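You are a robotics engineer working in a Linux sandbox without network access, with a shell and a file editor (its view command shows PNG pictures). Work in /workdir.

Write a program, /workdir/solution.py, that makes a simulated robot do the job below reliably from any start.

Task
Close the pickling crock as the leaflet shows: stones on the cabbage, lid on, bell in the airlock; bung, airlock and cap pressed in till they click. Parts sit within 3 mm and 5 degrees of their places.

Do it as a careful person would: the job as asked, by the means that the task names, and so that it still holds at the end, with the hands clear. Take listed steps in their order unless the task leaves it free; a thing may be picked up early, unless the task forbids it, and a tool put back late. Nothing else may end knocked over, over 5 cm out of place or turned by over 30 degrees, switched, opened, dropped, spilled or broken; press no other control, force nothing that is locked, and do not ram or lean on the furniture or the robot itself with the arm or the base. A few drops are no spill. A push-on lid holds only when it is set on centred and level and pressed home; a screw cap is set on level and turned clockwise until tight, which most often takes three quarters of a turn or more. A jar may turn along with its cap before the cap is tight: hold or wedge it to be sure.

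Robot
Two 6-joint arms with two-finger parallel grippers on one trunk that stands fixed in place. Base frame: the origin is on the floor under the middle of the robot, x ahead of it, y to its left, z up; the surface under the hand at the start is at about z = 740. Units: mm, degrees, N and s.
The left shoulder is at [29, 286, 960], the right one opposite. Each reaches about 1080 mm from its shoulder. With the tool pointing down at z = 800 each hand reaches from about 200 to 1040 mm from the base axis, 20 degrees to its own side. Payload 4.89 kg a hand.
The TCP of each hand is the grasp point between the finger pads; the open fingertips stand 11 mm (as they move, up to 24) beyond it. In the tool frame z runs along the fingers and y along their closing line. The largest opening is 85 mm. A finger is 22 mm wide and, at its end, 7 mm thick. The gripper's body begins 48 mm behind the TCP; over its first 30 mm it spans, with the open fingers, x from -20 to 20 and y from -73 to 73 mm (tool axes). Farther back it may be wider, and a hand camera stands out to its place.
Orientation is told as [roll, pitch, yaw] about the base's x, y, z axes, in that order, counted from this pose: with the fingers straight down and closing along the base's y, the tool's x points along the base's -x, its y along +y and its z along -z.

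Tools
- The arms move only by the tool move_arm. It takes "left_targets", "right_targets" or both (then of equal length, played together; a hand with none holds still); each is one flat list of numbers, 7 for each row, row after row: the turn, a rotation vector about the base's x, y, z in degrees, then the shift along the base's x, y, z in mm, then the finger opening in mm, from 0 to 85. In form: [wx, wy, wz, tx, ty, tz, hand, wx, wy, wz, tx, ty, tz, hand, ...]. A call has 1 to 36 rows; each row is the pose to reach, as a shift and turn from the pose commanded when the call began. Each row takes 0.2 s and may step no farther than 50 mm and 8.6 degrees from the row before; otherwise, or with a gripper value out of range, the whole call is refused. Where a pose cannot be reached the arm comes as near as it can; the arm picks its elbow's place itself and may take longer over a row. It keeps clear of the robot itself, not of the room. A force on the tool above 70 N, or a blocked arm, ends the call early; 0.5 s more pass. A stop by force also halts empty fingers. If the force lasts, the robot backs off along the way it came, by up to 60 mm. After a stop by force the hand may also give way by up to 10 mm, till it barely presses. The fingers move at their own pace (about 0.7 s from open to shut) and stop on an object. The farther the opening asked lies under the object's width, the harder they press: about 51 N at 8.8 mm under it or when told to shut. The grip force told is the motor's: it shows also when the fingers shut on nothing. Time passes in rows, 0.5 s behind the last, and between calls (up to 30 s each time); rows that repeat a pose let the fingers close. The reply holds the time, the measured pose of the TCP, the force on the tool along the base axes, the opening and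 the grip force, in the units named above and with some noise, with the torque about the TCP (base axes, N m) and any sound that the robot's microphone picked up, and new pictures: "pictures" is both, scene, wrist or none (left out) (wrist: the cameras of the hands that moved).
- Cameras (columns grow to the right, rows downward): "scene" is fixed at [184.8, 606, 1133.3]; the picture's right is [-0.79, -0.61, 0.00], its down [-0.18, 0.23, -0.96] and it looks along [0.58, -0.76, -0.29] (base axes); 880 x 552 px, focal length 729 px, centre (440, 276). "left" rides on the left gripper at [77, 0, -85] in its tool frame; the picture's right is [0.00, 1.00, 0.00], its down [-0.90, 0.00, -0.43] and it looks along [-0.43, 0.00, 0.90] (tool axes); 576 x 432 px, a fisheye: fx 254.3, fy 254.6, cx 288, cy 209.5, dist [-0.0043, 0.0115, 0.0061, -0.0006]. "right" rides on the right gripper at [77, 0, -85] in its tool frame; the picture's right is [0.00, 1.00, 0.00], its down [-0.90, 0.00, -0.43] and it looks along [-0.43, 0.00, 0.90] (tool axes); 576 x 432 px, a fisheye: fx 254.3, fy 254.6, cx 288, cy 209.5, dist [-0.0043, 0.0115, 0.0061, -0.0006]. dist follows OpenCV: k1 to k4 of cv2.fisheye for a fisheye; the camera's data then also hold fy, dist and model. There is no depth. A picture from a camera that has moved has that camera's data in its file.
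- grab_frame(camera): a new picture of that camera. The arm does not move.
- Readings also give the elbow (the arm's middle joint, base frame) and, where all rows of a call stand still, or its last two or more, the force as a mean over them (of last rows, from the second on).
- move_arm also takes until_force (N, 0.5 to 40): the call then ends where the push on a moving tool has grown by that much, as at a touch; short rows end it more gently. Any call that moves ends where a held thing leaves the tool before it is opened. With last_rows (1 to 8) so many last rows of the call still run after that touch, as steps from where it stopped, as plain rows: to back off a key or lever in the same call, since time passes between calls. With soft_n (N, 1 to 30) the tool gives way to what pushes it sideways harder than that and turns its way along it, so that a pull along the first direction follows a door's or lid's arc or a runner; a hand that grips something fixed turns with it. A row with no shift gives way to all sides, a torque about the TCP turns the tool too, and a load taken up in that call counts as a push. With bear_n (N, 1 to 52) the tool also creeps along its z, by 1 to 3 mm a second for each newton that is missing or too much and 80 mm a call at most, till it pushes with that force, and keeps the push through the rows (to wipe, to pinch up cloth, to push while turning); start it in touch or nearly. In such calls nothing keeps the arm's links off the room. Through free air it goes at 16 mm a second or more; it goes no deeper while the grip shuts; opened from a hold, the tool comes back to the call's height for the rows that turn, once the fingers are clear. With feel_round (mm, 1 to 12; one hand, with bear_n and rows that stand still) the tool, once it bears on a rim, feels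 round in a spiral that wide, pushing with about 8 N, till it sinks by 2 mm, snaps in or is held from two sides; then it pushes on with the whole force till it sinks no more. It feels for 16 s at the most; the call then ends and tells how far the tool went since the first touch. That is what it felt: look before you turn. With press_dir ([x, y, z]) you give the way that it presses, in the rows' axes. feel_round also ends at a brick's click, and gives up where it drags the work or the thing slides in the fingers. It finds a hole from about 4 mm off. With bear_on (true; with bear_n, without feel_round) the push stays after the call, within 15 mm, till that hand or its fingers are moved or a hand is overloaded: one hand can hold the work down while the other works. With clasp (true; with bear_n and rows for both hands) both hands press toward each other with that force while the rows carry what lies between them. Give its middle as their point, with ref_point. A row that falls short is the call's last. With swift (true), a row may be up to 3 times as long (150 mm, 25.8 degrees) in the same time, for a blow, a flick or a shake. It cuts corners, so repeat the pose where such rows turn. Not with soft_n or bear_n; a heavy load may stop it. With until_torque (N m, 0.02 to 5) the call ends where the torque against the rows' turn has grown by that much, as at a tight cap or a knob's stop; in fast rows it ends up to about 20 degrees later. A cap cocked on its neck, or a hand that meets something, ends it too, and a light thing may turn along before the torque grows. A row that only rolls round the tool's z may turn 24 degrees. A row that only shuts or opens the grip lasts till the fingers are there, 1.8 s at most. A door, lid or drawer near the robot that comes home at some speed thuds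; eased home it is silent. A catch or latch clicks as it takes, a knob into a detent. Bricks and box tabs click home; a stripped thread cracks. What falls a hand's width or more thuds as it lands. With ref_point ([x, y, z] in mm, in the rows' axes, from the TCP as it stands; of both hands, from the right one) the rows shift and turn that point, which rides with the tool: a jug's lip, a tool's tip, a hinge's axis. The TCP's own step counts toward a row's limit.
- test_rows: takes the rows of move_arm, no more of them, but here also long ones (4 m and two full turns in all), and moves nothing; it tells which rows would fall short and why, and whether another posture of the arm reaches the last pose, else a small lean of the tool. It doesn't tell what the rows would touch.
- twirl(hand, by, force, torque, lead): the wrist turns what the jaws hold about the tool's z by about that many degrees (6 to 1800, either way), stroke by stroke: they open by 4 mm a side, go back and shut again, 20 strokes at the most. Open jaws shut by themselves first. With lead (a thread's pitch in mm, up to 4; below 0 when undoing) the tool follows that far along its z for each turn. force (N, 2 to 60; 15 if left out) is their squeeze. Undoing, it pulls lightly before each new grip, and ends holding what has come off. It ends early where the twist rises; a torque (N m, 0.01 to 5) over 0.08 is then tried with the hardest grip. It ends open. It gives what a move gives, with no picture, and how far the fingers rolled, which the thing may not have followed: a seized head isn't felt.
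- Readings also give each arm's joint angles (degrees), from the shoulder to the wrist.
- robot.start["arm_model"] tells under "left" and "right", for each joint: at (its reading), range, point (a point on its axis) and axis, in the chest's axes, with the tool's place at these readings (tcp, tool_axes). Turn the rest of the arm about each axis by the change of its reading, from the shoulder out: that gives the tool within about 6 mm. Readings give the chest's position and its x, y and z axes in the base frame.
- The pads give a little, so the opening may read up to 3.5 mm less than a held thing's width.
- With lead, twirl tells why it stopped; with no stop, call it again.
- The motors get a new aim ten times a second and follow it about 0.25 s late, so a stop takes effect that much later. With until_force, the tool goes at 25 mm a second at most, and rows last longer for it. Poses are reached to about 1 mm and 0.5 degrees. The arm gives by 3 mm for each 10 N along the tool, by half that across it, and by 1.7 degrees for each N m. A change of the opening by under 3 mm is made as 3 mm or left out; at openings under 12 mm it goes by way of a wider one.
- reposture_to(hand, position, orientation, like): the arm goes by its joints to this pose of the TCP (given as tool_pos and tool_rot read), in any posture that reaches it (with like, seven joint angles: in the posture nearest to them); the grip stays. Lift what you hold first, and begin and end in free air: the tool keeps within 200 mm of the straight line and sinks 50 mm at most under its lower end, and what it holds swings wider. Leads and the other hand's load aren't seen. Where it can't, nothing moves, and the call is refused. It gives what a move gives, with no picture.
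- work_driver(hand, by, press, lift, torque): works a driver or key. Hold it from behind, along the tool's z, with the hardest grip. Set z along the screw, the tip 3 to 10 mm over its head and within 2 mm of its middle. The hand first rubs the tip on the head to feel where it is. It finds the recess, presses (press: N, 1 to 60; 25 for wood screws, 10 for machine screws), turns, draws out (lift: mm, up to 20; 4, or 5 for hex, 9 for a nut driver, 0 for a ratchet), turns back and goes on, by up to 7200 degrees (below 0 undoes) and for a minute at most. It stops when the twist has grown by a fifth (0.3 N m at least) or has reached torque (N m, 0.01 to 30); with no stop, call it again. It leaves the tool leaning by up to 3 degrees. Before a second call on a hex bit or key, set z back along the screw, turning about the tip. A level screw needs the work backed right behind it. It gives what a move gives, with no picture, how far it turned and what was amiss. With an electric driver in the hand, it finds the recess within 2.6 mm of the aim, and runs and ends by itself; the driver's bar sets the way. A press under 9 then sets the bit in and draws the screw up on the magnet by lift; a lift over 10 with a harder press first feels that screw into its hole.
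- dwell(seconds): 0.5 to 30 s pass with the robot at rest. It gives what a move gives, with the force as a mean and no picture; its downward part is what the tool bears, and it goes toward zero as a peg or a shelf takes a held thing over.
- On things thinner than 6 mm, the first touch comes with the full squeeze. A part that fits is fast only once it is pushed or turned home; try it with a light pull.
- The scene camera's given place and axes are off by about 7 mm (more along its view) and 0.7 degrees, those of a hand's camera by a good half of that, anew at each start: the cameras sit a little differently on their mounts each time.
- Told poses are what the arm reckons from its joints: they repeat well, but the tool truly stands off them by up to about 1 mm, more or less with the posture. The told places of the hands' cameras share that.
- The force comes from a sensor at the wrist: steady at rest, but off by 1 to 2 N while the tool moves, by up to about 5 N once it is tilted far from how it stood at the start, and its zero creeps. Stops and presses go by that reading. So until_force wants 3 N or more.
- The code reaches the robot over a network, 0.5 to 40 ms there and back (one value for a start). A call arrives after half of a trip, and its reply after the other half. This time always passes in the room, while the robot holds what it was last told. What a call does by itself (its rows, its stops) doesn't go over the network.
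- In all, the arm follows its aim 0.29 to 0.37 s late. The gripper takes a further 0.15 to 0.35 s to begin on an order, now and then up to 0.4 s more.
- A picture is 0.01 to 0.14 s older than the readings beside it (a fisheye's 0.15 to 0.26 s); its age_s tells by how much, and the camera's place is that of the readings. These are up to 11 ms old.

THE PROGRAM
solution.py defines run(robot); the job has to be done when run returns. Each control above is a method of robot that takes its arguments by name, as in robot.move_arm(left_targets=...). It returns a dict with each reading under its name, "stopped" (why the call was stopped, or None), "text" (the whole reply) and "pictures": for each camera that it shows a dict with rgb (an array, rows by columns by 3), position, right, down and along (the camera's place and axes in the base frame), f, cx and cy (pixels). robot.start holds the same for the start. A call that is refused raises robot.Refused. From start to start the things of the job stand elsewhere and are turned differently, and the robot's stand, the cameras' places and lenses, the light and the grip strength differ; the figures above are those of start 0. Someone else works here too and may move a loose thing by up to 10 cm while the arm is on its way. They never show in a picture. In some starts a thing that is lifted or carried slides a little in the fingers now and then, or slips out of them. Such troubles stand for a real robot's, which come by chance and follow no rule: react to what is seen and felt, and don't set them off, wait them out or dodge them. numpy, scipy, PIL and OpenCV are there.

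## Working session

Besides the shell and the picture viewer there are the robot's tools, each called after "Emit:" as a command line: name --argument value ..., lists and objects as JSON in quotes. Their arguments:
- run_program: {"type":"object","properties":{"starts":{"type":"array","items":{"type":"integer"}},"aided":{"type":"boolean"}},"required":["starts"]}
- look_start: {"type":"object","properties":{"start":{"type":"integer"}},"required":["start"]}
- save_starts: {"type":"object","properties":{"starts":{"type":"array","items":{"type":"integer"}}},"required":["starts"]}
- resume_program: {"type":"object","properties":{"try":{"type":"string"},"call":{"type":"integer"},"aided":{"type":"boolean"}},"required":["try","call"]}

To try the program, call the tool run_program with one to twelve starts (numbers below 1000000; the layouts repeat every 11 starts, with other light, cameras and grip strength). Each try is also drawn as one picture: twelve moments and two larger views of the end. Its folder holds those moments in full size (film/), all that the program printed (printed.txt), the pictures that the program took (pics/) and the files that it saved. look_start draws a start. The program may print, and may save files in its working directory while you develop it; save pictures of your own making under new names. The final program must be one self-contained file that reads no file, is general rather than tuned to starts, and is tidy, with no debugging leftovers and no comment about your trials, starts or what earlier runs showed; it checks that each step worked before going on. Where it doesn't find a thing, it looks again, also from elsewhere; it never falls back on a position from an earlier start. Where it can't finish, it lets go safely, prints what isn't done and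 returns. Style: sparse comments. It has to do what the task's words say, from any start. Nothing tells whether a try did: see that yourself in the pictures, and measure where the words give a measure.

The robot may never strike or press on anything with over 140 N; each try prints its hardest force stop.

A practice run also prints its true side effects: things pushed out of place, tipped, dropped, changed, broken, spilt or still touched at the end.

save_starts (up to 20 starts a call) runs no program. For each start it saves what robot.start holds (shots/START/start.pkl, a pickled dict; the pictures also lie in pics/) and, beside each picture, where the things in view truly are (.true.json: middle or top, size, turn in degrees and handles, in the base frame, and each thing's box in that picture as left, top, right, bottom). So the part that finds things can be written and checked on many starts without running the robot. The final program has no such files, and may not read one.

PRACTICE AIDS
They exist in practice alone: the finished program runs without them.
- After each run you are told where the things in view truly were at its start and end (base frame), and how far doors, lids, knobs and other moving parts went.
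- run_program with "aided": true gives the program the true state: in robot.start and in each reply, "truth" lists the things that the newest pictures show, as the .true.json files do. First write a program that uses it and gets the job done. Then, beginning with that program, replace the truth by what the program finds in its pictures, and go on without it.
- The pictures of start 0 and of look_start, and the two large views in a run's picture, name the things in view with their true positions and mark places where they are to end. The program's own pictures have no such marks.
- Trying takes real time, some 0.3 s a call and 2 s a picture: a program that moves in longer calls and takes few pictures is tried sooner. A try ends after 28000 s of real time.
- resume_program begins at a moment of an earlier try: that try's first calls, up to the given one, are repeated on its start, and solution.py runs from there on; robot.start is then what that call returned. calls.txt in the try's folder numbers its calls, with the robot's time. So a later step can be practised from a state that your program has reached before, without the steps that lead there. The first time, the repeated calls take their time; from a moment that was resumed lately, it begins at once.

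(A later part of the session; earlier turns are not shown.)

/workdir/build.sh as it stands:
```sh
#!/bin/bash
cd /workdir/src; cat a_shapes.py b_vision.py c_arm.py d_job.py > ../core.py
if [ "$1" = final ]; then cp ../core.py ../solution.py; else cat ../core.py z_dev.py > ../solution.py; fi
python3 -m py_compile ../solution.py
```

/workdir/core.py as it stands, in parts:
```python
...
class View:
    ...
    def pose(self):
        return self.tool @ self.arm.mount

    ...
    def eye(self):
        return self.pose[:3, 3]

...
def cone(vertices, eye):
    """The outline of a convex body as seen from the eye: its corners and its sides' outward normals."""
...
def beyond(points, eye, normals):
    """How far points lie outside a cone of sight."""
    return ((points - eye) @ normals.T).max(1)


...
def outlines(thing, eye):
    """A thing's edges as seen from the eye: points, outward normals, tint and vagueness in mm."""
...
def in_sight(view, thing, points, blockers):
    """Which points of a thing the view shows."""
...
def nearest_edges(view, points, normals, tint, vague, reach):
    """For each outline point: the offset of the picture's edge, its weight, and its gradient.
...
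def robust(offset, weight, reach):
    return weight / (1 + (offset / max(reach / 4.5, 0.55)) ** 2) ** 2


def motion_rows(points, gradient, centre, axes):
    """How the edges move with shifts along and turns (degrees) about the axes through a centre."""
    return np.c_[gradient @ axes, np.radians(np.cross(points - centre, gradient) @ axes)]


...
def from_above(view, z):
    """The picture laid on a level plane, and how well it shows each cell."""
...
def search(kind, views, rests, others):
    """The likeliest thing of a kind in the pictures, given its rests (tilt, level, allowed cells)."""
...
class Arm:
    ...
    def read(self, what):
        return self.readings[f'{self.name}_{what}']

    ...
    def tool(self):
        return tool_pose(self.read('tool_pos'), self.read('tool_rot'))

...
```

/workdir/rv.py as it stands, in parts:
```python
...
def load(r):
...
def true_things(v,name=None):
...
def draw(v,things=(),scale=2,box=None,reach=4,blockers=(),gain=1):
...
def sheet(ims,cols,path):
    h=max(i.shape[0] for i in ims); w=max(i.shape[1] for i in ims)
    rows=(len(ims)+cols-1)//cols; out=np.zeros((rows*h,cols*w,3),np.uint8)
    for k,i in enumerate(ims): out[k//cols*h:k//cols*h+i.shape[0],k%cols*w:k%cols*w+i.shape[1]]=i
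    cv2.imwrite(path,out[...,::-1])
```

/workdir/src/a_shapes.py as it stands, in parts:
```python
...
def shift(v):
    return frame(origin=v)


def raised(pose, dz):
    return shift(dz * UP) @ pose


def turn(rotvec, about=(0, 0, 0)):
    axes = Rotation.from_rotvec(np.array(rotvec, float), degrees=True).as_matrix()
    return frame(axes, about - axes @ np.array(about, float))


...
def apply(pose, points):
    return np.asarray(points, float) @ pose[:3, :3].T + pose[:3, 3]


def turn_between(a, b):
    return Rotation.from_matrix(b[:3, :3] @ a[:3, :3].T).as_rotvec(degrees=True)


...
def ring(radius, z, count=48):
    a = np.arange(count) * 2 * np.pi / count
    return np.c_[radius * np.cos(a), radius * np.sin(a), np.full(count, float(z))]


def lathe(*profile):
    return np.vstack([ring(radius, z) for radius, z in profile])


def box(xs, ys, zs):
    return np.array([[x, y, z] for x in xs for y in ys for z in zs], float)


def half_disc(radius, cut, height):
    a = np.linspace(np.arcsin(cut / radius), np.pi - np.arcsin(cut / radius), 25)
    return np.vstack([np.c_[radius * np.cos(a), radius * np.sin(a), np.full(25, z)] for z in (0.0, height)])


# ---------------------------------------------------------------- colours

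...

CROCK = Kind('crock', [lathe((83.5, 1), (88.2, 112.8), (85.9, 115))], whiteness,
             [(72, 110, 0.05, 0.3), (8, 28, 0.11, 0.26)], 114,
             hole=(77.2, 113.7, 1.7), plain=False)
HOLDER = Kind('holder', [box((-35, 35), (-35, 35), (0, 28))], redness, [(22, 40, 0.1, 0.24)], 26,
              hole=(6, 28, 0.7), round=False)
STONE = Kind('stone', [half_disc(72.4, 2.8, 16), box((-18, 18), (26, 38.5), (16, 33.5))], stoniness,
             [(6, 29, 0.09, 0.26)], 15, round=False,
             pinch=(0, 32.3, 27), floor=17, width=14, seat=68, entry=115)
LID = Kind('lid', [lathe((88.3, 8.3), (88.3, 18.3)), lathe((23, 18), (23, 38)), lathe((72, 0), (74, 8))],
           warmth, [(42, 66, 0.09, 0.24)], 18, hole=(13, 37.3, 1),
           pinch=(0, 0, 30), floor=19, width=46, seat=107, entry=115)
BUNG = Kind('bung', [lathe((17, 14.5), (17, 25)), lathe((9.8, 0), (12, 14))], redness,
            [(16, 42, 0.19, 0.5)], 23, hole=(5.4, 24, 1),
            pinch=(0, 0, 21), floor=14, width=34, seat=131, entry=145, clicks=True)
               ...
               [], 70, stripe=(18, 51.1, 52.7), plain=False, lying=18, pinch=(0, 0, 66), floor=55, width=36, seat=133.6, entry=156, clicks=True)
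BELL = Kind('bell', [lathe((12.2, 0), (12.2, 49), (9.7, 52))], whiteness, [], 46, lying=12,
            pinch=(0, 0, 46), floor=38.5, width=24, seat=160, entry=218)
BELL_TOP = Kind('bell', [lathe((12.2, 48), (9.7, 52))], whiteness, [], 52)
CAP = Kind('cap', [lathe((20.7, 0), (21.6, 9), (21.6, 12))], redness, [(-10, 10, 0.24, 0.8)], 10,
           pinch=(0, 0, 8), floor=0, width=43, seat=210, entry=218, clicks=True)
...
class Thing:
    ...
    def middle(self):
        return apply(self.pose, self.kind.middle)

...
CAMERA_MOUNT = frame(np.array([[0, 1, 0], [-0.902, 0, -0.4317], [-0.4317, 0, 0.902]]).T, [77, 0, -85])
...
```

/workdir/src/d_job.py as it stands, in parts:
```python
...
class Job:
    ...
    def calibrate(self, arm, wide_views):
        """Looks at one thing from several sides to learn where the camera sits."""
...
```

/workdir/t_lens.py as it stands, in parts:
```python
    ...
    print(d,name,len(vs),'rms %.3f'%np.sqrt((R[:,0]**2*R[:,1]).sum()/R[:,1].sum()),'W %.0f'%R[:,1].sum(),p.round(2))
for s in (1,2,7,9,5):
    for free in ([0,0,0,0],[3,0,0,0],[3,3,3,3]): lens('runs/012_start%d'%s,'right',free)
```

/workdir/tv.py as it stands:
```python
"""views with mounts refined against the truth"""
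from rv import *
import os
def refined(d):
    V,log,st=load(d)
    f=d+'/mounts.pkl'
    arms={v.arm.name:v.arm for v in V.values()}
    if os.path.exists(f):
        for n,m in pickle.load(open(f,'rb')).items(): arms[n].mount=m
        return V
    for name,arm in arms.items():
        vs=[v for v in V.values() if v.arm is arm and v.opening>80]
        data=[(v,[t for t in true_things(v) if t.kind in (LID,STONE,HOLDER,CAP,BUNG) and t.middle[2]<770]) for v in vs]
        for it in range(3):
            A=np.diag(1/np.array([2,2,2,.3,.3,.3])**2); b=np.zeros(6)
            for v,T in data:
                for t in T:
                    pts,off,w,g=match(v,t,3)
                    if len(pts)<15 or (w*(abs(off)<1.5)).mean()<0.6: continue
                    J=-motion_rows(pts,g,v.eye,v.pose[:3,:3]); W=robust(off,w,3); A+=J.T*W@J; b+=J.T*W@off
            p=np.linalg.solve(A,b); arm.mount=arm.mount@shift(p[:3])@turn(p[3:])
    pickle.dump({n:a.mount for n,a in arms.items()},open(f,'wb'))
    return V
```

View /workdir/v/a.png

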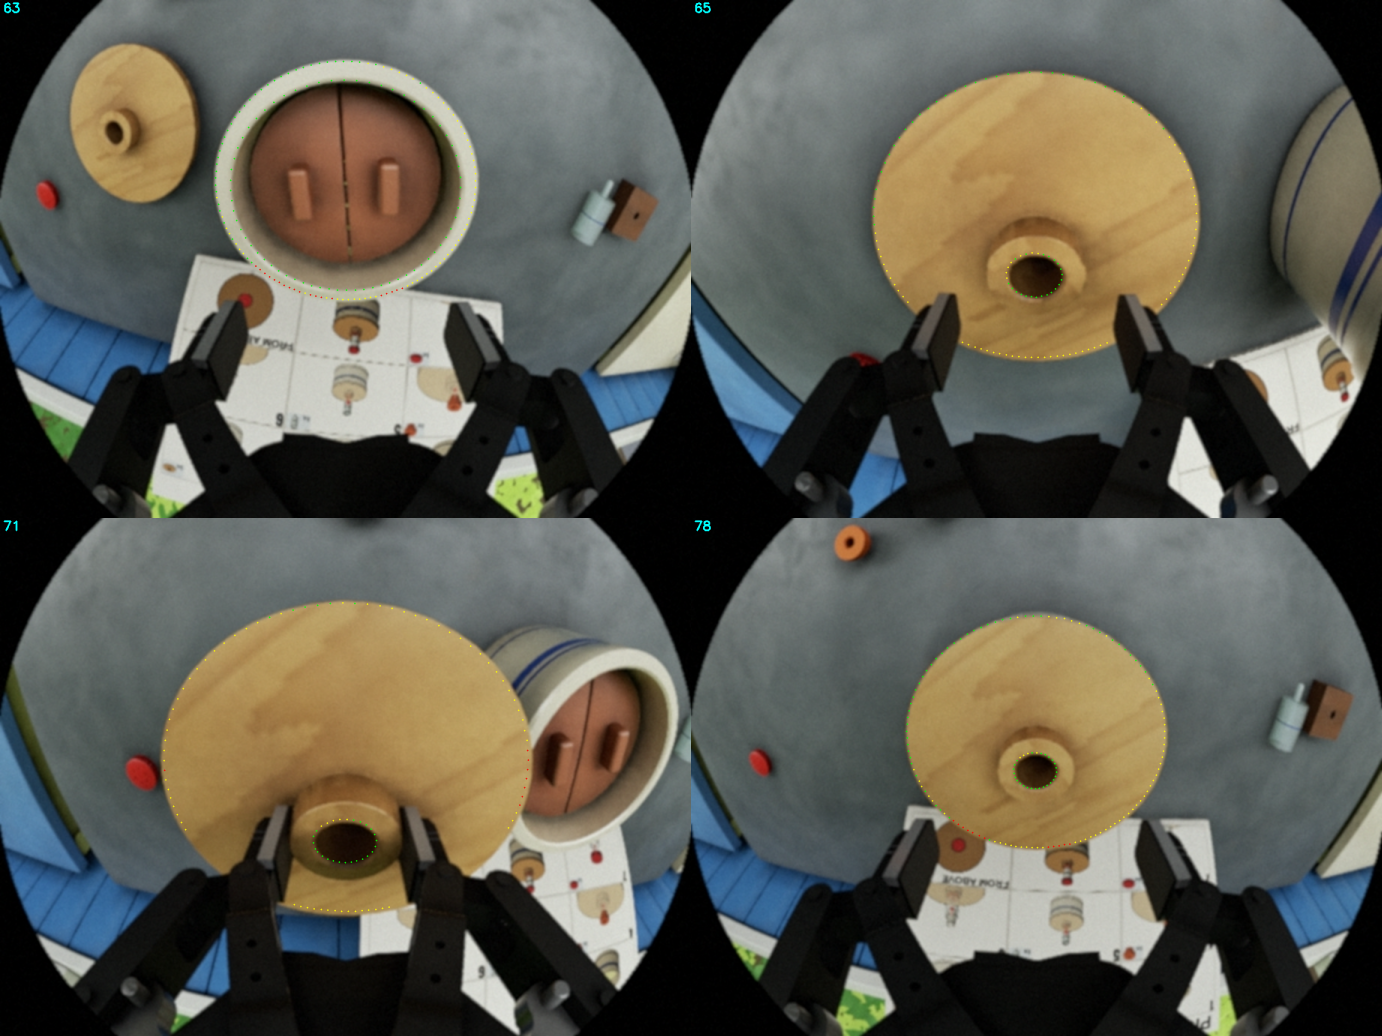

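```bash
cd /workdir; cat > t5.py <<'EOF'
from tv import *
for d in sorted(glob.glob('runs/01[23]_*')):
    V0,_,_=load(d); a0={v.arm.name:v.arm.mount for v in V0.values()}
    V=refined(d); a1={v.arm.name:v.arm.mount for v in V.values()}
    print(d[5:].ljust(12),*['%s %s %s |'%(n[0],(inv(a1[n])@a0[n])[:3,3].round(1),turn_between(np.eye(4),inv(a1[n])@a0[n]).round(2)) for n in ('right','left')])
EOF
python3 t5.py; sed -i 's/^for s in (1,2,7,9,5):/for s in sys.argv[1:]:/; s/lens(.runs\/012_start%d.%s,/lens("runs\/"+s,/' t_lens.py; python3 t_lens.py 013_start14; head -12 runs/013_start14/log.txt | cut -c1-150
```

```text
012_start1   r [ 0.4  0.2 -0.1] [ 0.01  0.04 -0.09] | l [-0.  -0.7 -0.9] [-0.09  0.05 -0.05] |
012_start10  r [-0.1 -0.2 -0.8] [ 0.08  0.02 -0.  ] | l [ 1.5 -0.2 -0.8] [-0.23 -0.01 -0.14] |
012_start2   r [-0.6 -0.1 -0. ] [ 0.04  0.11 -0.01] | l [ 0.4  0.2 -0.7] [-0.06 -0.11 -0.04] |
012_start3   r [ 0.  -0.3 -1.1] [-0.16 -0.15  0.05] | l [ 0.1 -0.7 -0.6] [-0.1  -0.   -0.02] |
012_start4   r [-0.5  0.1 -0.1] [ 0.03  0.06 -0.02] | l [ 0.  -0.3 -0.8] [-0.06 -0.03 -0.07] |
012_start5   r [ 0.1 -0.2 -0.3] [-0.04  0.12  0.03] | l [ 0.1 -0.9 -0.9] [-0.21 -0.01  0.07] |
012_start6   r [ 0.1 -0.1 -0.1] [0.02 0.07 0.05] | l [-0.4 -0.3 -1.2] [-0.07 -0.1  -0.  ] |
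012_start7   r [-0.3 -0.  -0.2] [0.08 0.09 0.02] | l [-0.3 -0.4 -1.1] [-0.09  0.02  0.01] |
012_start8   r [-0.7 -0.5 -0.5] [-0.05  0.1  -0.01] | l [-0.3 -0.1 -0.8] [-0.05  0.02 -0.06] |
012_start9   r [ 0.3  0.1 -0.3] [-0.1  -0.01  0.02] | l [ 0.1  0.1 -0.8] [ 0.03  0.04 -0.12] |
013_start11  r [-0.4 -0.5 -0.4] [-0.09  0.14  0.02] | l [ 0.6  0.2 -0.6] [-0.    0.04 -0.26] |
013_start12  r [-0.2  0.2 -0.2] [ 0.02 -0.01  0.02] | l [-0.  -1.1 -1.2] [-0.2   0.06  0.01] |
013_start13  r [-0.2 -0.5 -0.1] [-0.03  0.04  0.02] | l [ 0.4 -0.3 -0.6] [-0.03 -0.08 -0.01] |
013_start14  r [ 0.3  0.3 -2.1] [-0.14 -0.14  0.06] | l [-0.5  1.  -0.3] [ 0.04 -0.08 -0.  ] |
013_start15  r [-0.1 -0.2 -0.4] [ 0.05  0.17 -0.11] | l [-0.6 -0.  -0.8] [-0.07  0.09 -0.03] |
013_start16  r [-0.2  0.3 -0.3] [0.02 0.01 0.02] | l [ 0.  -0.5 -0.5] [-0.17 -0.04  0.04] |
013_start17  r [-1.  -0.2 -0.1] [-0.03  0.12 -0.01] | l [ 0.   0.1 -0.6] [-0.04  0.04 -0.07] |
013_start18  r [0. 0. 0.] [-0.    0.03 -0.02] | l [-0.1  0.3 -0.7] [-0.04 -0.01 -0.02] |
013_start19  r [ 0.  -0.5 -0.6] [0.04 0.05 0.04] | l [-0.2 -0.3 -0.5] [-0.06 -0.08  0.18] |
013_start20  r [-0.2 -0.2 -0.8] [-0.   -0.04  0.07] | l [ 0.1  0.1 -0.4] [-0.01 -0.01  0.01] |
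013_start21  r [-1.1 -0.2 -0.6] [-0.    0.09  0.11] | l [ 0.8 -0.6 -1.4] [-0.16 -0.1   0.08] |
013_start22  r [-0.4 -0.1 -0.4] [-0.06  0.05  0.08] | l [1.  0.3 0.7] [-0.03 -0.1  -0.13] |
runs/013_start14 right 47 rms 0.312 W 4679 [-0.35 -0.41  2.27  0.15  0.15 -0.06 -0.   -0.   -0.   -0.  ]
runs/013_start14 right 47 rms 0.311 W 4692 [-0.36 -0.4   2.28  0.15  0.15 -0.06 -0.   -0.   -0.   -0.  ]
runs/013_start14 right 47 rms 0.312 W 4680 [-0.61 -0.44  2.36  0.14  0.02 -0.06  0.01 -0.69 -0.01 -0.04]
 14  19.6 identify True crock [883.8, -138.1, 797.0] t0.0 err [5.8, 1.9, 0.0] T0 q0.65 
 14  19.6 identify True lid [877.5, -376.3, 759.0] t0.0 err [4.5, 0.7, -0.0] T0 q0.81 
 14  19.6 identify True stone [590.4, -22.5, 756.7] t0.0 err [8.4, 2.5, -0.3] T0 dyaw 0.4 q0.57 
 14  19.6 identify True stone [825.0, 52.8, 756.7] t0.0 err [10.0, 1.8, -0.3] T0 dyaw -0.4 q0.88 
 14  19.6 identify True holder [849.8, 252.8, 754.0] t0.0 q0.97 
 22  36.0 calibrate right [ 2.1  1.2 -5.6] [ 0.35  0.07 -0.16] 
 31  54.0 calibrate left [ 4.5 -4.4 -3.3] [-0.1   0.54 -0.04] 
 31  54.0 identify True crock [878.8, -141.2, 797.0] t0.0 err [0.8, -1.2, 0.0] T0 q0.58 
 31  54.0 identify True lid [876.1, -377.0, 759.0] t0.0 err [3.1, -0.0, 0.0] T0 q0.85 
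 31  54.0 identify True stone [816.4, 48.9, 756.7] t0.0 err [1.4, -2.1, -0.3] T0 dyaw 0.1 q0.91 
 31  54.0 identify True stone [582.5, -26.1, 756.8] t0.0 err [0.5, -1.1, -0.2] T0 dyaw 0.4 q0.85 
 31  54.0 identify True holder [840.9, 248.9, 754.0] t0.0 err [0.9, -1.1, 0.0] T0 q0.98 
```

```bash
cd /workdir; cat > v5.py <<'EOF'
from tv import *
V=refined('runs/013_start14')
ims=[draw(V[n],true_things(V[n]),2) for n in sorted(V)[6:10]]
print(sorted(V)[:14])
sheet([cv2.resize(i,None,fx=0.7,fy=0.7,interpolation=cv2.INTER_AREA) for i in ims],2,'v/a.png')
EOF
python3 v5.py
```

```text
[2, 5, 7, 10, 12, 14, 16, 18, 20, 22, 25, 27, 29, 31]
```

View /workdir/v/a.png

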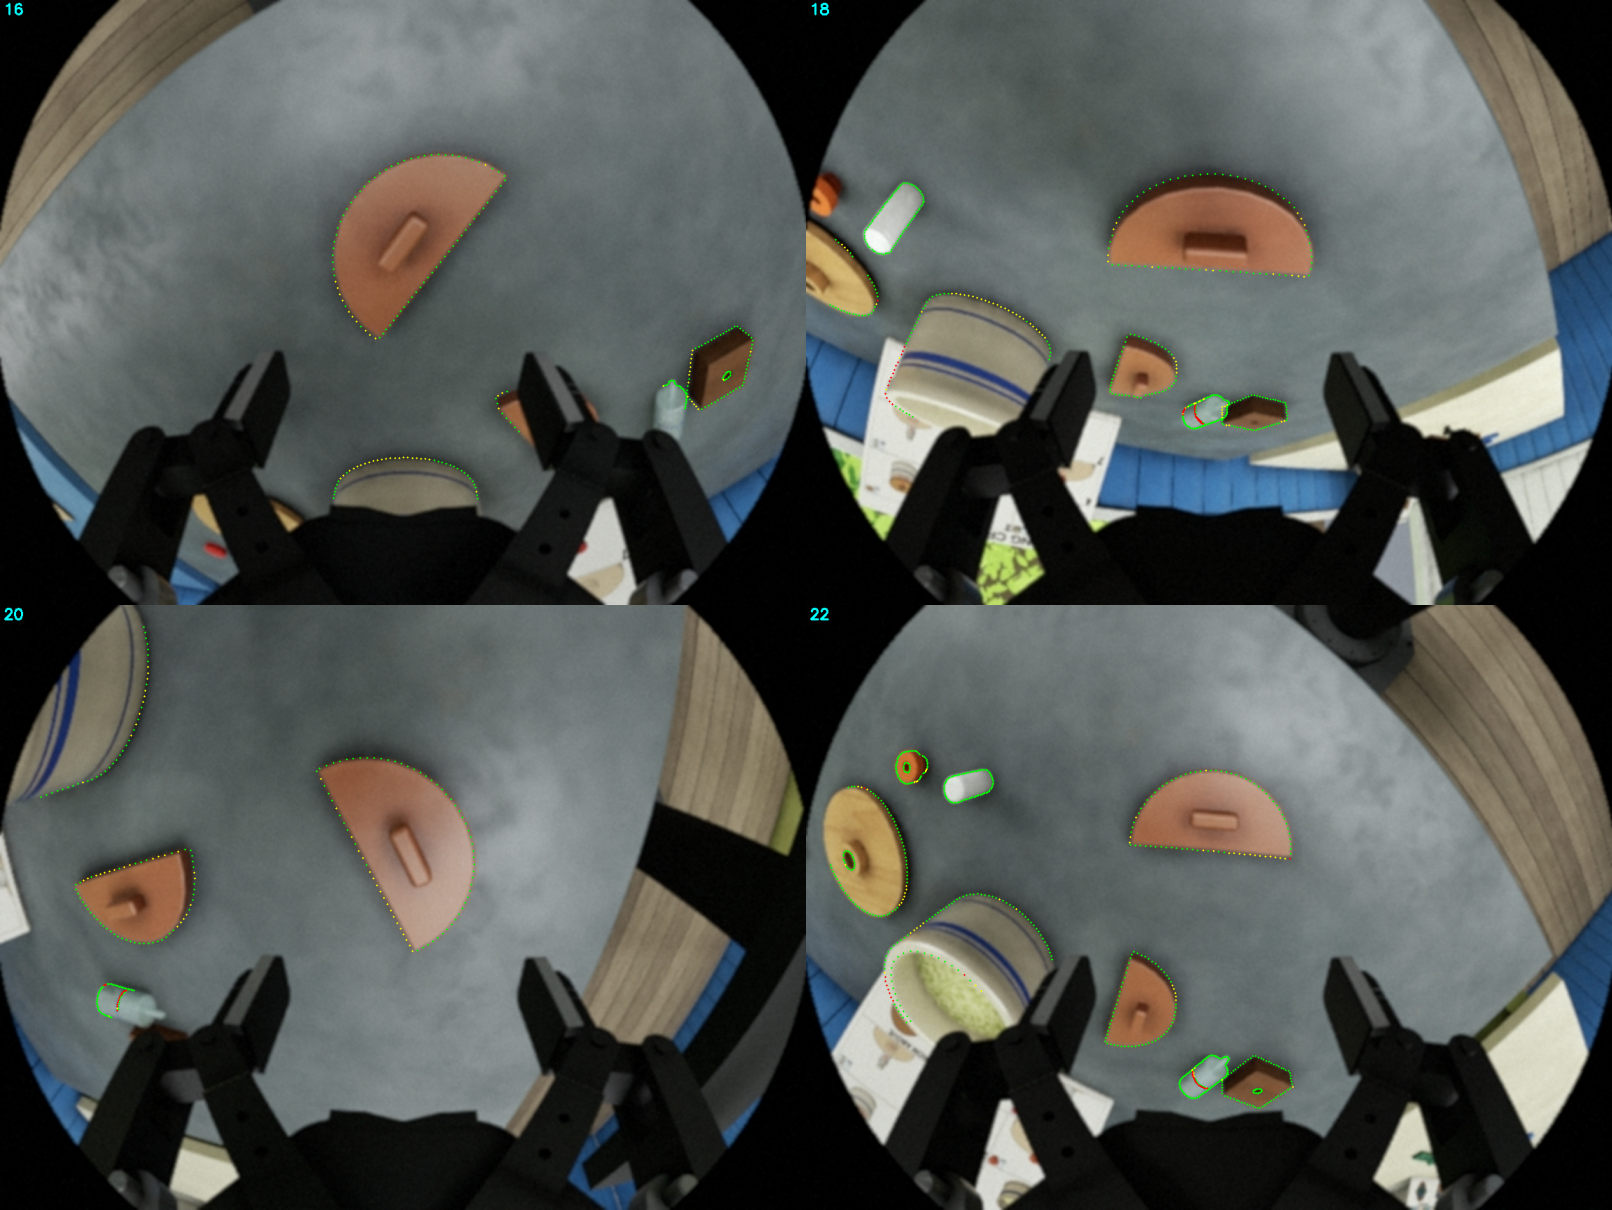

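```bash
cd /workdir; cat > fitall.py <<'EOF'
from tv import *
def hd(r,cut,z):
    a=np.linspace(np.arcsin(cut/r),np.pi-np.arcsin(cut/r),25); return np.c_[r*np.cos(a),r*np.sin(a),np.full(25,z)]
def sq(h,z): return box((-h,h),(-h,h),(z,))
SH={
 STONE:(dict(r0=72.4,c0=2.8,r1=72.4,c1=2.8,z1=14.8,ch=1.2),lambda p:([np.vstack([hd(p['r0'],p['c0'],0),hd(p['r1'],p['c1'],p['z1']),hd(p['r1']-p['ch'],p['c1']+p['ch'],16)]),box((-18,18),(26,38.5),(16,33.5))],None)),
 LID:(dict(r0=88.3,z0=8.3,r1=88.3,z1=17.5,r2=87.5,hr=13,hz=37.3),lambda p:([lathe((p['r0'],p['z0']),(p['r1'],p['z1']),(p['r2'],18.3)),lathe((23,18),(23,38)),lathe((72,0),(74,8))],(p['hr'],p['hz'],1))),
 HOLDER:(dict(h0=35,h1=35,z1=28,hr=6),lambda p:([np.vstack([sq(p['h0'],0),sq(p['h1'],p['z1'])])],(p['hr'],28,0.7))),
 CAP:(dict(r0=20.7,r1=21.6,z1=9,r2=21.3,z2=12),lambda p:([lathe((p['r0'],0),(p['r1'],p['z1']),(p['r2'],p['z2']))],None)),
 BUNG:(dict(r0=17,z0=14.5,r1=17,z1=24,r2=16.3,z2=25,hr=5.4,hz=24),lambda p:([lathe((p['r0'],p['z0']),(p['r1'],p['z1']),(p['r2'],p['z2'])),lathe((9.8,0),(12,14))],(p['hr'],p['hz'],1))),
 BELL:(dict(r0=12.2,r1=12.2,z1=49,r2=9.7,z2=52),lambda p:([lathe((p['r0'],0),(p['r1'],p['z1']),(p['r2'],p['z2']))],None)),
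 CROCK:(dict(r0=83.5,r1=88.2,z1=112.8,r2=85.9,z2=115,hr=77.2,hz=113.7),lambda p:([lathe((p['r0'],1),(p['r1'],p['z1']),(p['r2'],p['z2']))],(p['hr'],p['hz'],1.7))),
}
keys=[(k,n) for k in SH for n in SH[k][0]]; G=len(keys); p0=np.array([SH[k][0][n] for k,n in keys])
def setshape():
    for k,(p,f) in SH.items(): k.parts,k.hole=f(p)
def rows(v,t,blockers):
    out=[]; p,f=SH[t.kind]
    for j,(pts,nrm,tint,vague) in enumerate(outlines(t,v.eye)):
        keep=in_sight(v,t,pts,blockers) if len(pts) else np.zeros(0,bool)
        if keep.sum()<8: continue
        pts,nrm=pts[keep],nrm[keep]; off,w,g=nearest_edges(v,pts,nrm,tint,vague,3)
        if (w*(abs(off)<1.5)).mean()<0.4: continue
        def dist(p):
            parts,hole=f(p); bodies=parts if j==0 else [ring(*hole[:2])]
            return np.min([beyond(pts,v.eye,cone(apply(t.pose,b),v.eye)[1]) for b in bodies],0)
        d0=dist(p); J=np.zeros((len(pts),G))
        for n in p:
            if (n in('hr','hz'))==(j==1): J[:,keys.index((t.kind,n))]=-(dist(dict(p,**{n:p[n]+0.1}))-d0)/0.1*(g*nrm).sum(1)
        out.append((pts,off,robust(off,w,3)*min(1,40/len(pts)),g,J))
    return out
runs=sorted(glob.glob('runs/01[23]_*')); state={}
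for it in range(3):
    setshape(); AA=np.diag(np.full(G,1/0.7**2))*20; pc=np.array([SH[k][0][n] for k,n in keys]); bb=-AA@(pc-p0); keep=[]; res={k.name:[] for k in SH}
    for d in runs:
        V=refined(d); vs=[v for v in V.values() if v.opening>80]; vs=vs[:16]+vs[16:60:2]+[v for v in V.values() if 30<v.opening<80 and v.tool[2,3]<830 and abs(v.opening-round(v.opening))<2 and min([abs(v.opening-w) for w in (36,68,56,46,65)])<1][:12]
        st=state.setdefault(d,{}); arms={v.arm.name:v.arm for v in vs}
        for n,a in arms.items(): x=st.get(n,np.zeros(6)); a.mount=a.mount@shift(x[:3])@turn(x[3:])
        ids=['left','right']; blocks=[]
        for v in vs:
            T=true_things(v); crock=[t for t in T if t.kind is CROCK]
            for t in T:
                if t.kind not in SH or t.tilt>5: continue
                if t.kind is CROCK and any(u.kind is LID and u.middle[2]>800 for u in T): continue
                if t.kind is not CROCK and t.middle[2]>770 and not (t.kind is LID and abs(t.middle[2]-866)<1): continue
                t.pose=raised(t.pose,round(t.pose[2,3]-740 and (107 if t.middle[2]>860 else 0))+740-t.pose[2,3])
                key=(t.kind.name,)+tuple(t.middle[:2].round().tolist())
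                if key not in ids: ids.append(key)
                x=st.get(key,np.zeros(6)); t.pose=shift(x[:3])@turn(x[3:],t.middle)@t.pose
                for pts,off,W,g,J in rows(v,t,crock*(t.kind is not CROCK and t.middle[2]<800)):
                    blocks.append((ids.index(v.arm.name),ids.index(key),-motion_rows(pts,g,v.eye,v.pose[:3,:3]),motion_rows(pts,g,t.middle,np.eye(3)),J,off,W)); res[t.kind.name].append(np.c_[off,W])
        n=G+6*len(ids); pr=np.r_[np.zeros(G),np.tile(1/np.array([3,3,3,.4,.4,.4])**2,2),np.tile(1/np.array([.3,.3,.01,.001,.001,.3])**2,len(ids)-2)]
        A=np.diag(pr); b=-pr*np.r_[np.zeros(G),np.concatenate([st.get(k,np.zeros(6)) for k in ids])]
        for i,j,Ja,Jt,J,off,W in blocks:
            ix=np.r_[np.arange(G),G+6*i+np.arange(6),G+6*j+np.arange(6)]; R=np.c_[J,Ja,Jt]; A[np.ix_(ix,ix)]+=R.T*W@R; b[ix]+=R.T*W@off
        Di=inv(A[G:,G:]); AA+=A[:G,:G]-A[:G,G:]@Di@A[G:,:G]; bb+=b[:G]-A[:G,G:]@Di@b[G:]; keep.append((d,ids,Di,A[G:,:G],b[G:]))
    dp=np.linalg.solve(AA,bb)
    for (k,n),x in zip(keys,dp): SH[k][0][n]+=x
    for d,ids,Di,B,b in keep:
        for k,x in zip(ids,(Di@(b-B@dp)).reshape(-1,6)): state[d][k]=state[d].get(k,np.zeros(6))+x
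    for k in SH:
        R=np.vstack(res[k.name]); print(it,k.name,{n:round(float(x),2) for n,x in SH[k][0].items()},'rms %.3f mean %.3f W %.0f'%(np.sqrt((R[:,0]**2*R[:,1]).sum()/R[:,1].sum()),(R[:,0]*R[:,1]).sum()/R[:,1].sum(),R[:,1].sum()),flush=True)
out={}
for d in runs:
    m=pickle.load(open(d+'/mounts.pkl','rb')); out[d]={n:m[n]@shift(state[d][n][:3])@turn(state[d][n][3:]) for n in m}
    print(d,[state[d][n][:3].round(1).tolist() for n in m])
pickle.dump(out,open('v/mounts_joint.pkl','wb'))
EOF
time python3 fitall.py
```

```text
Traceback (most recent call last):
  File "/workdir/fitall.py", line 50, in <module>
    for pts,off,W,g,J in rows(v,t,crock*(t.kind is not CROCK and t.middle[2]<800)):
                                  ~~~~~^^~~~~~~~~~~~~~~~~~~~~~~~~~~~~~~~~~~~~~~~~
TypeError: can't multiply sequence by non-int of type 'numpy.bool'

real	0m1.456s
user	0m1.516s
sys	0m0.137s
```

```bash
cd /workdir; sed -i 's/crock\*(t.kind is not CROCK and t.middle\[2\]<800)/crock*int(t.kind is not CROCK and t.middle[2]<800)/' fitall.py; time python3 fitall.py
```

```text
0 stone {'r0': 72.1, 'c0': 2.91, 'r1': 72.26, 'c1': 2.72, 'z1': 14.88, 'ch': 1.05} rms 0.343 mean -0.018 W 12772
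0 lid {'r0': 88.04, 'z0': 8.12, 'r1': 88.14, 'z1': 17.95, 'r2': 87.92, 'hr': 12.59, 'hz': 36.81} rms 0.340 mean -0.027 W 14892
0 holder {'h0': 34.89, 'h1': 34.93, 'z1': 27.78, 'hr': 5.71} rms 0.297 mean -0.088 W 9987
0 cap {'r0': 20.9, 'r1': 21.54, 'z1': 9.05, 'r2': 21.25, 'z2': 11.54} rms 0.275 mean -0.044 W 8652
0 bung {'r0': 16.85, 'z0': 14.34, 'r1': 16.94, 'z1': 24.18, 'r2': 16.41, 'z2': 25.04, 'hr': 5.16, 'hz': 23.78} rms 0.303 mean -0.020 W 10735
0 bell {'r0': 12.01, 'r1': 12.19, 'z1': 48.88, 'r2': 9.6, 'z2': 51.9} rms 0.316 mean -0.059 W 8721
0 crock {'r0': 83.36, 'r1': 88.16, 'z1': 112.81, 'r2': 85.98, 'z2': 115.09, 'hr': 76.28, 'hz': 113.21} rms 0.397 mean -0.143 W 10755
1 stone {'r0': 71.95, 'c0': 3.0, 'r1': 72.23, 'c1': 2.69, 'z1': 14.9, 'ch': 0.97} rms 0.300 mean -0.015 W 14697
1 lid {'r0': 87.91, 'z0': 8.05, 'r1': 88.1, 'z1': 17.87, 'r2': 88.11, 'hr': 12.43, 'hz': 36.59} rms 0.265 mean -0.020 W 18539
1 holder {'h0': 34.84, 'h1': 34.88, 'z1': 27.74, 'hr': 5.63} rms 0.263 mean -0.044 W 10846
1 cap {'r0': 20.97, 'r1': 21.55, 'z1': 9.05, 'r2': 21.2, 'z2': 11.42} rms 0.259 mean -0.020 W 9028
1 bung {'r0': 16.81, 'z0': 14.32, 'r1': 16.92, 'z1': 24.23, 'r2': 16.48, 'z2': 25.03, 'hr': 5.07, 'hz': 23.69} rms 0.266 mean -0.006 W 11857
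1 bell {'r0': 11.96, 'r1': 12.18, 'z1': 48.82, 'r2': 9.56, 'z2': 51.86} rms 0.258 mean -0.032 W 10382
1 crock {'r0': 83.22, 'r1': 88.16, 'z1': 112.79, 'r2': 85.99, 'z2': 115.13, 'hr': 75.99, 'hz': 112.99} rms 0.308 mean -0.085 W 14480
2 stone {'r0': 71.86, 'c0': 3.05, 'r1': 72.21, 'c1': 2.66, 'z1': 14.87, 'ch': 0.94} rms 0.289 mean -0.012 W 15247
2 lid {'r0': 87.85, 'z0': 8.0, 'r1': 88.08, 'z1': 17.5, 'r2': 88.05, 'hr': 12.37, 'hz': 36.47} rms 0.243 mean -0.030 W 19578
2 holder {'h0': 34.82, 'h1': 34.85, 'z1': 27.72, 'hr': 5.61} rms 0.257 mean -0.026 W 10966
2 cap {'r0': 21.01, 'r1': 21.57, 'z1': 9.05, 'r2': 21.16, 'z2': 11.39} rms 0.256 mean -0.012 W 9105
2 bung {'r0': 16.8, 'z0': 14.3, 'r1': 16.91, 'z1': 24.21, 'r2': 16.52, 'z2': 25.0, 'hr': 5.05, 'hz': 23.64} rms 0.255 mean -0.001 W 12104
2 bell {'r0': 11.95, 'r1': 12.18, 'z1': 48.79, 'r2': 9.54, 'z2': 51.83} rms 0.245 mean -0.021 W 10733
2 crock {'r0': 83.12, 'r1': 88.16, 'z1': 112.75, 'r2': 85.98, 'z2': 115.13, 'hr': 75.91, 'hz': 112.9} rms 0.281 mean -0.051 W 15680
runs/012_start1 [[0.2, -0.4, 0.3], [-0.0, 0.2, 0.5]]
runs/012_start10 [[-0.4, -0.2, 0.5], [-0.4, 0.2, 0.3]]
runs/012_start2 [[0.0, 0.3, 0.8], [-0.1, -0.1, 0.9]]
runs/012_start3 [[0.1, -0.5, 0.3], [-0.4, -0.3, 0.4]]
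runs/012_start4 [[0.1, -0.2, 0.6], [-0.5, 0.5, 0.6]]
runs/012_start5 [[0.1, -0.5, 0.7], [-0.3, -0.0, 0.6]]
runs/012_start6 [[-0.3, -0.3, 0.5], [-0.2, 0.2, 0.8]]
runs/012_start7 [[0.0, -0.4, 0.6], [-0.5, -0.2, 0.8]]
runs/012_start8 [[-0.2, 0.1, 0.1], [-0.0, 0.0, 0.5]]
runs/012_start9 [[-0.1, 0.2, 0.6], [-0.4, -0.3, 0.6]]
runs/013_start11 [[0.6, -0.1, 1.2], [-0.4, -0.6, 0.5]]
runs/013_start12 [[0.4, -0.7, 0.4], [0.2, 0.2, 0.3]]
runs/013_start13 [[0.5, -0.0, 1.2], [-0.2, -0.2, 0.7]]
runs/013_start14 [[0.5, 0.3, 0.7], [-0.8, -0.1, 0.7]]
runs/013_start15 [[-0.0, -0.3, 0.2], [-0.5, 0.2, 0.6]]
runs/013_start16 [[0.7, -0.7, 1.1], [-0.2, 0.0, 0.5]]
runs/013_start17 [[0.0, -0.4, 0.2], [-0.6, 0.3, 0.6]]
runs/013_start18 [[-0.1, -0.3, 0.5], [0.0, -0.1, 0.5]]
runs/013_start19 [[-0.4, -0.3, 0.3], [-0.4, -0.1, 0.5]]
runs/013_start20 [[-0.5, -0.3, 0.3], [-0.6, -0.4, 0.4]]
runs/013_start21 [[-0.4, -0.2, 0.4], [-0.4, -0.0, 0.2]]
runs/013_start22 [[0.4, -0.1, 1.9], [-0.8, -0.7, 0.5]]
real	1m25.713s
user	1m25.599s
sys	0m1.297s
```

```bash
cd /workdir; python3 - <<'EOF'
p='src/a_shapes.py'; s=open(p).read()
a=s.index("def half_disc"); b=s.index("# ---------------------------------------------------------------- colours")
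s=s[:a]+'''def half_disc(*profile):
    arcs = []
    for radius, cut, z in profile:
        a = np.linspace(np.arcsin(cut / radius), np.pi - np.arcsin(cut / radius), 25)
        arcs.append(np.c_[radius * np.cos(a), radius * np.sin(a), np.full(25, float(z))])
    return np.vstack(arcs)


'''+s[b:]
for x,y in [("lathe((83.5, 1), (88.2, 112.8), (85.9, 115))","lathe((83.1, 1), (88.1, 112.7), (86, 115))"),
("hole=(77.2, 113.7, 1.7)","hole=(75.9, 112.9, 1.3)"),
("box((-35, 35), (-35, 35), (0, 28))","box((-34.8, 34.8), (-34.8, 34.8), (0, 27.7))"),("hole=(6, 28, 0.7)","hole=(5.6, 28, 0.7)"),
("[half_disc(72.4, 2.8, 16), box((-18, 18), (26, 38.5), (16, 33.5))], stoniness,\n             [","[half_disc((71.8, 3.1, 0), (72.1, 2.8, 14.9), (71.1, 3.8, 16)),\n                       box((-18, 18), (26, 38.5), (16, 33.5))], stoniness,\n             ["),
("lathe((88.3, 8.3), (88.3, 18.3))","lathe((87.8, 8), (88, 18))"),("hole=(13, 37.3, 1)","hole=(12.3, 36.4, 1)"),
("lathe((17, 14.5), (17, 25))","lathe((16.8, 14.3), (16.9, 24.2), (16.5, 25))"),("hole=(5.4, 24, 1)","hole=(5, 23.6, 1)"),
("lathe((12.2, 0), (12.2, 49), (9.7, 52))","lathe((12, 0), (12.1, 48.8), (9.5, 51.9))"),("lathe((12.2, 48), (9.7, 52))","lathe((12.1, 48.4), (9.5, 51.9))"),
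("lathe((20.7, 0), (21.6, 9), (21.6, 12))","lathe((21, 0), (21.5, 9), (21.2, 11.4), (18, 12))")]:
    assert x in s,x
    s=s.replace(x,y)
open(p,'w').write(s)
EOF
./build.sh; cat > t6.py <<'EOF'
from rv import *
M=pickle.load(open('v/mounts_joint.pkl','rb')); E=[]
for d in sorted(M):
    V,log,st=load(d); L=open(d+'/log.txt').read()
    ns={n:int(re.search(r'(\d+) +[\d.]+ calibrate %s'%n,L).group(1)) for n in ('right','left')}
    out=[]
    for n in ('right','left'):
        vs=[v for k,v in V.items() if v.arm.name==n and k<=ns[n]]; arm=vs[0].arm; arm.mount=CAMERA_MOUNT
        T=[t for t in true_things(vs[-1]) if t.kind in (LID,STONE,HOLDER)]
        mark=min(T,key=lambda t:norm((t.middle-apply(vs[-1].tool,[10,0,210]))[:2]))
        near=[Thing(t.kind,shift([3,-2,0])@raised(t.pose,740-t.foot)) for t in T if norm(t.middle-mark.middle)<450]
        calibrate(arm,vs,near); e=inv(M[d][n])@arm.mount; E.append(np.r_[e[:3,3],turn_between(np.eye(4),e)])
        out.append('%s %-6s %s %s'%(n[0],mark.kind.name,e[:3,3].round(1),turn_between(np.eye(4),e).round(2)))
    print(d[5:].ljust(12),' | '.join(out))
print(np.mean(E,0).round(2),np.std(E,0).round(2))
EOF
python3 t6.py
```

```text
012_start1   r lid    [0.3 0.1 0.5] [ 0.02  0.09 -0.08] | l stone  [-0.2 -0.3 -0.3] [-0.02 -0.01  0.  ]
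012_start10  r lid    [ 0.3 -0.7  0. ] [ 0.01 -0.01 -0.06] | l stone  [ 1.3  0.2 -0.5] [-0.05 -0.03 -0.09]
012_start2   r lid    [-0.3 -0.   0.1] [ 0.04  0.07 -0.02] | l holder [ 0.2  0.1 -0. ] [-0.04 -0.05 -0.03]
012_start3   r stone  [-0.3 -0.3  0.2] [-0.12 -0.06  0.04] | l stone  [-0.4 -1.  -0.3] [-0.06  0.04  0.02]
012_start4   r lid    [ 0.2 -0.3  0.4] [-0.   -0.03 -0.01] | l holder [ 0.5  0.5 -0.1] [ 0.05 -0.08 -0.1 ]
012_start5   r lid    [ 0.4 -0.2  0.1] [-0.01  0.05  0.04] | l stone  [ 0.3 -0.6 -0.6] [-0.14 -0.11  0.08]
012_start6   r lid    [ 0.1 -0.2  0.3] [0.01 0.05 0.04] | l holder [-0.1 -0.1 -0.2] [-0.05 -0.11  0.04]
012_start7   r lid    [-0.1  0.   0.2] [ 0.05  0.07 -0.  ] | l stone  [-0.2 -0.1 -0.3] [-0.02 -0.07  0.05]
012_start8   r lid    [-0.8 -0.3  0.2] [ 0.    0.13 -0.04] | l stone  [-0.1 -0.5 -0.1] [-0.07  0.01 -0.  ]
012_start9   r stone  [ 0.6  0.4 -0.3] [ 0.01 -0.06  0.04] | l holder [ 0.5  0.1 -0.6] [ 0.01 -0.09 -0.01]
013_start11  r stone  [ 0.2 -0.2 -0.3] [-0.01  0.08 -0.01] | l holder [ 0.4 -0.1 -0.6] [-0.06  0.09 -0.36]
013_start12  r lid    [-0.4  0.1  0.5] [0.06 0.05 0.06] | l stone  [-0.2 -0.3 -0.6] [-0.04  0.07 -0.01]
013_start13  r lid    [ 0.1 -0.3  0.2] [-0.01  0.02 -0.02] | l holder [-0.3 -0.2 -0.3] [-0.02  0.06  0.04]
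013_start14  r stone  [ 0.1 -0.1 -1.2] [-0.15 -0.05  0.02] | l stone  [-1.3 -0.  -0.3] [-0.05  0.    0.04]
013_start15  r lid    [ 0.7 -0.2  0.1] [ 0.07  0.04 -0.11] | l stone  [-0.2 -0.1 -0.2] [-0.04 -0.01 -0.  ]
013_start16  r lid    [-0.   0.3  0.3] [ 0.07  0.01 -0.02] | l stone  [-0.2 -0.  -0.5] [-0.04 -0.08  0.03]
013_start17  r lid    [-0.4 -0.3  0.3] [-0.01  0.08 -0.  ] | l stone  [-0.   0.1 -0.4] [ 0.    0.04 -0.03]
013_start18  r lid    [-0.   0.   0.7] [ 0.02  0.02 -0.05] | l stone  [0.1 0.3 0.1] [ 0.02 -0.12  0.06]
013_start19  r lid    [ 0.4 -0.5  0. ] [ 0.03 -0.02 -0.06] | l stone  [ 0.2 -0.8 -0.1] [-0.13 -0.12  0.26]
013_start20  r stone  [ 0.   0.1 -0.6] [ 0.06 -0.09  0.05] | l stone  [ 0.3  0.1 -0. ] [ 0.04 -0.02  0.02]
013_start21  r lid    [-0.5 -0.3  0.3] [-0.01  0.06  0.08] | l stone  [ 1.  -0.8 -0.6] [-0.12 -0.15  0.12]
013_start22  r stone  [ 0.4  0.2 -0.4] [ 0.06 -0.02  0.01] | l holder [0.9 0.2 0.1] [-0.05 -0.06 -0.1 ]
[ 0.07 -0.13 -0.1  -0.02 -0.01 -0.  ] [0.46 0.32 0.37 0.06 0.07 0.08]
```

```bash
cd /workdir; cat > t7.py <<'EOF'
from rv import *
for s in range(11,22):
    st,log=pickle.load(open('runs/013_start%d/rec.pkl'%s,'rb'))
    T={}
    for n,k,r in log:
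        for t in r.get('truth') or []: T.setdefault(t['name'],t)
    print(s,T['pickling crock']['centre'][:2],[(k,t['centre'],t['size'],t['yaw']) for k,t in T.items() if k not in N])
print(T)
ims=[]
for s in (11,12,18,20):
    V,_,_=load('runs/013_start%d'%s); vs=[V[k] for k in sorted(V)[:6]]
    tot=0;W=1e-3
    for v in vs:
        p,w=from_above(v,740); tot=tot+p*w[...,None]**2; W=W+w**2
    ims.append(np.clip(tot/W[...,None],0,255).astype(np.uint8)[::-1,::-1].copy())
sheet(ims,2,'v/a.png')
EOF
python3 t7.py | cut -c1-600
```

```text
11 [823.0, -172.0] [('leaflet', [1070.0, -176.0, 873.0], [420.0, 193.0, 265.0], -88.0)]
12 [545.0, -83.0] [('leaflet', [1077.0, -131.0, 873.0], [420.0, 193.0, 265.0], -93.0)]
13 [818.0, -131.0] [('leaflet', [1069.0, -53.0, 873.0], [420.0, 193.0, 265.0], -85.0)]
14 [878.0, -140.0] [('leaflet', [1131.0, -92.0, 873.0], [420.0, 193.0, 265.0], -90.0)]
15 [837.0, -228.0] [('leaflet', [1111.0, -308.0, 873.0], [420.0, 193.0, 265.0], -89.0)]
16 [794.0, -172.0] [('leaflet', [1048.0, -236.0, 873.0], [420.0, 193.0, 265.0], -96.0)]
17 [827.0, -86.0] [('leaflet', [1067.0, -180.0, 873.0], [420.0, 193.0, 265.0], -96.0)]
18 [840.0, -97.0] [('leaflet', [1132.0, -28.0, 873.0], [420.0, 193.0, 265.0], -94.0)]
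19 [856.0, -311.0] [('leaflet', [1063.0, -95.0, 873.0], [420.0, 193.0, 265.0], -89.0)]
20 [792.0, -235.0] [('leaflet', [1066.0, -232.0, 873.0], [420.0, 193.0, 265.0], -83.0)]
21 [822.0, -129.0] [('leaflet', [1128.0, -42.0, 873.0], [420.0, 193.0, 265.0], -88.0)]
{'pickling crock': {'name': 'pickling crock', 'centre': [822.0, -129.0, 797.0], 'size': [176.0, 176.0, 115.0], 'yaw': -75.0, 'tilt': 0, 'foot_top_z': [740.0, 855.0]}, 'pickling stone': {'name': 'pickling stone', 'centre': [617.0, 87.0, 757.0], 'size': [145.0, 70.0, 34.0], 'yaw': -98.0, 'tilt': 0, 'foot_top_z': [740.0, 774.0]}, 'oak lid': {'name': 'oak lid', 'centre': [895.0, -362.0, 759.0], 'size': [176.0, 176.0, 38.0], 'yaw': 99.0, 'tilt': 0, 'foot_top_z': [740.0, 778.0]}, 'float bell': {'name': 'float bell', 'centre': [904.0, -527.0, 766.0], 'size': [24.0, 24.0, 52.0], 'yaw': -11.0, 'tilt': 
```

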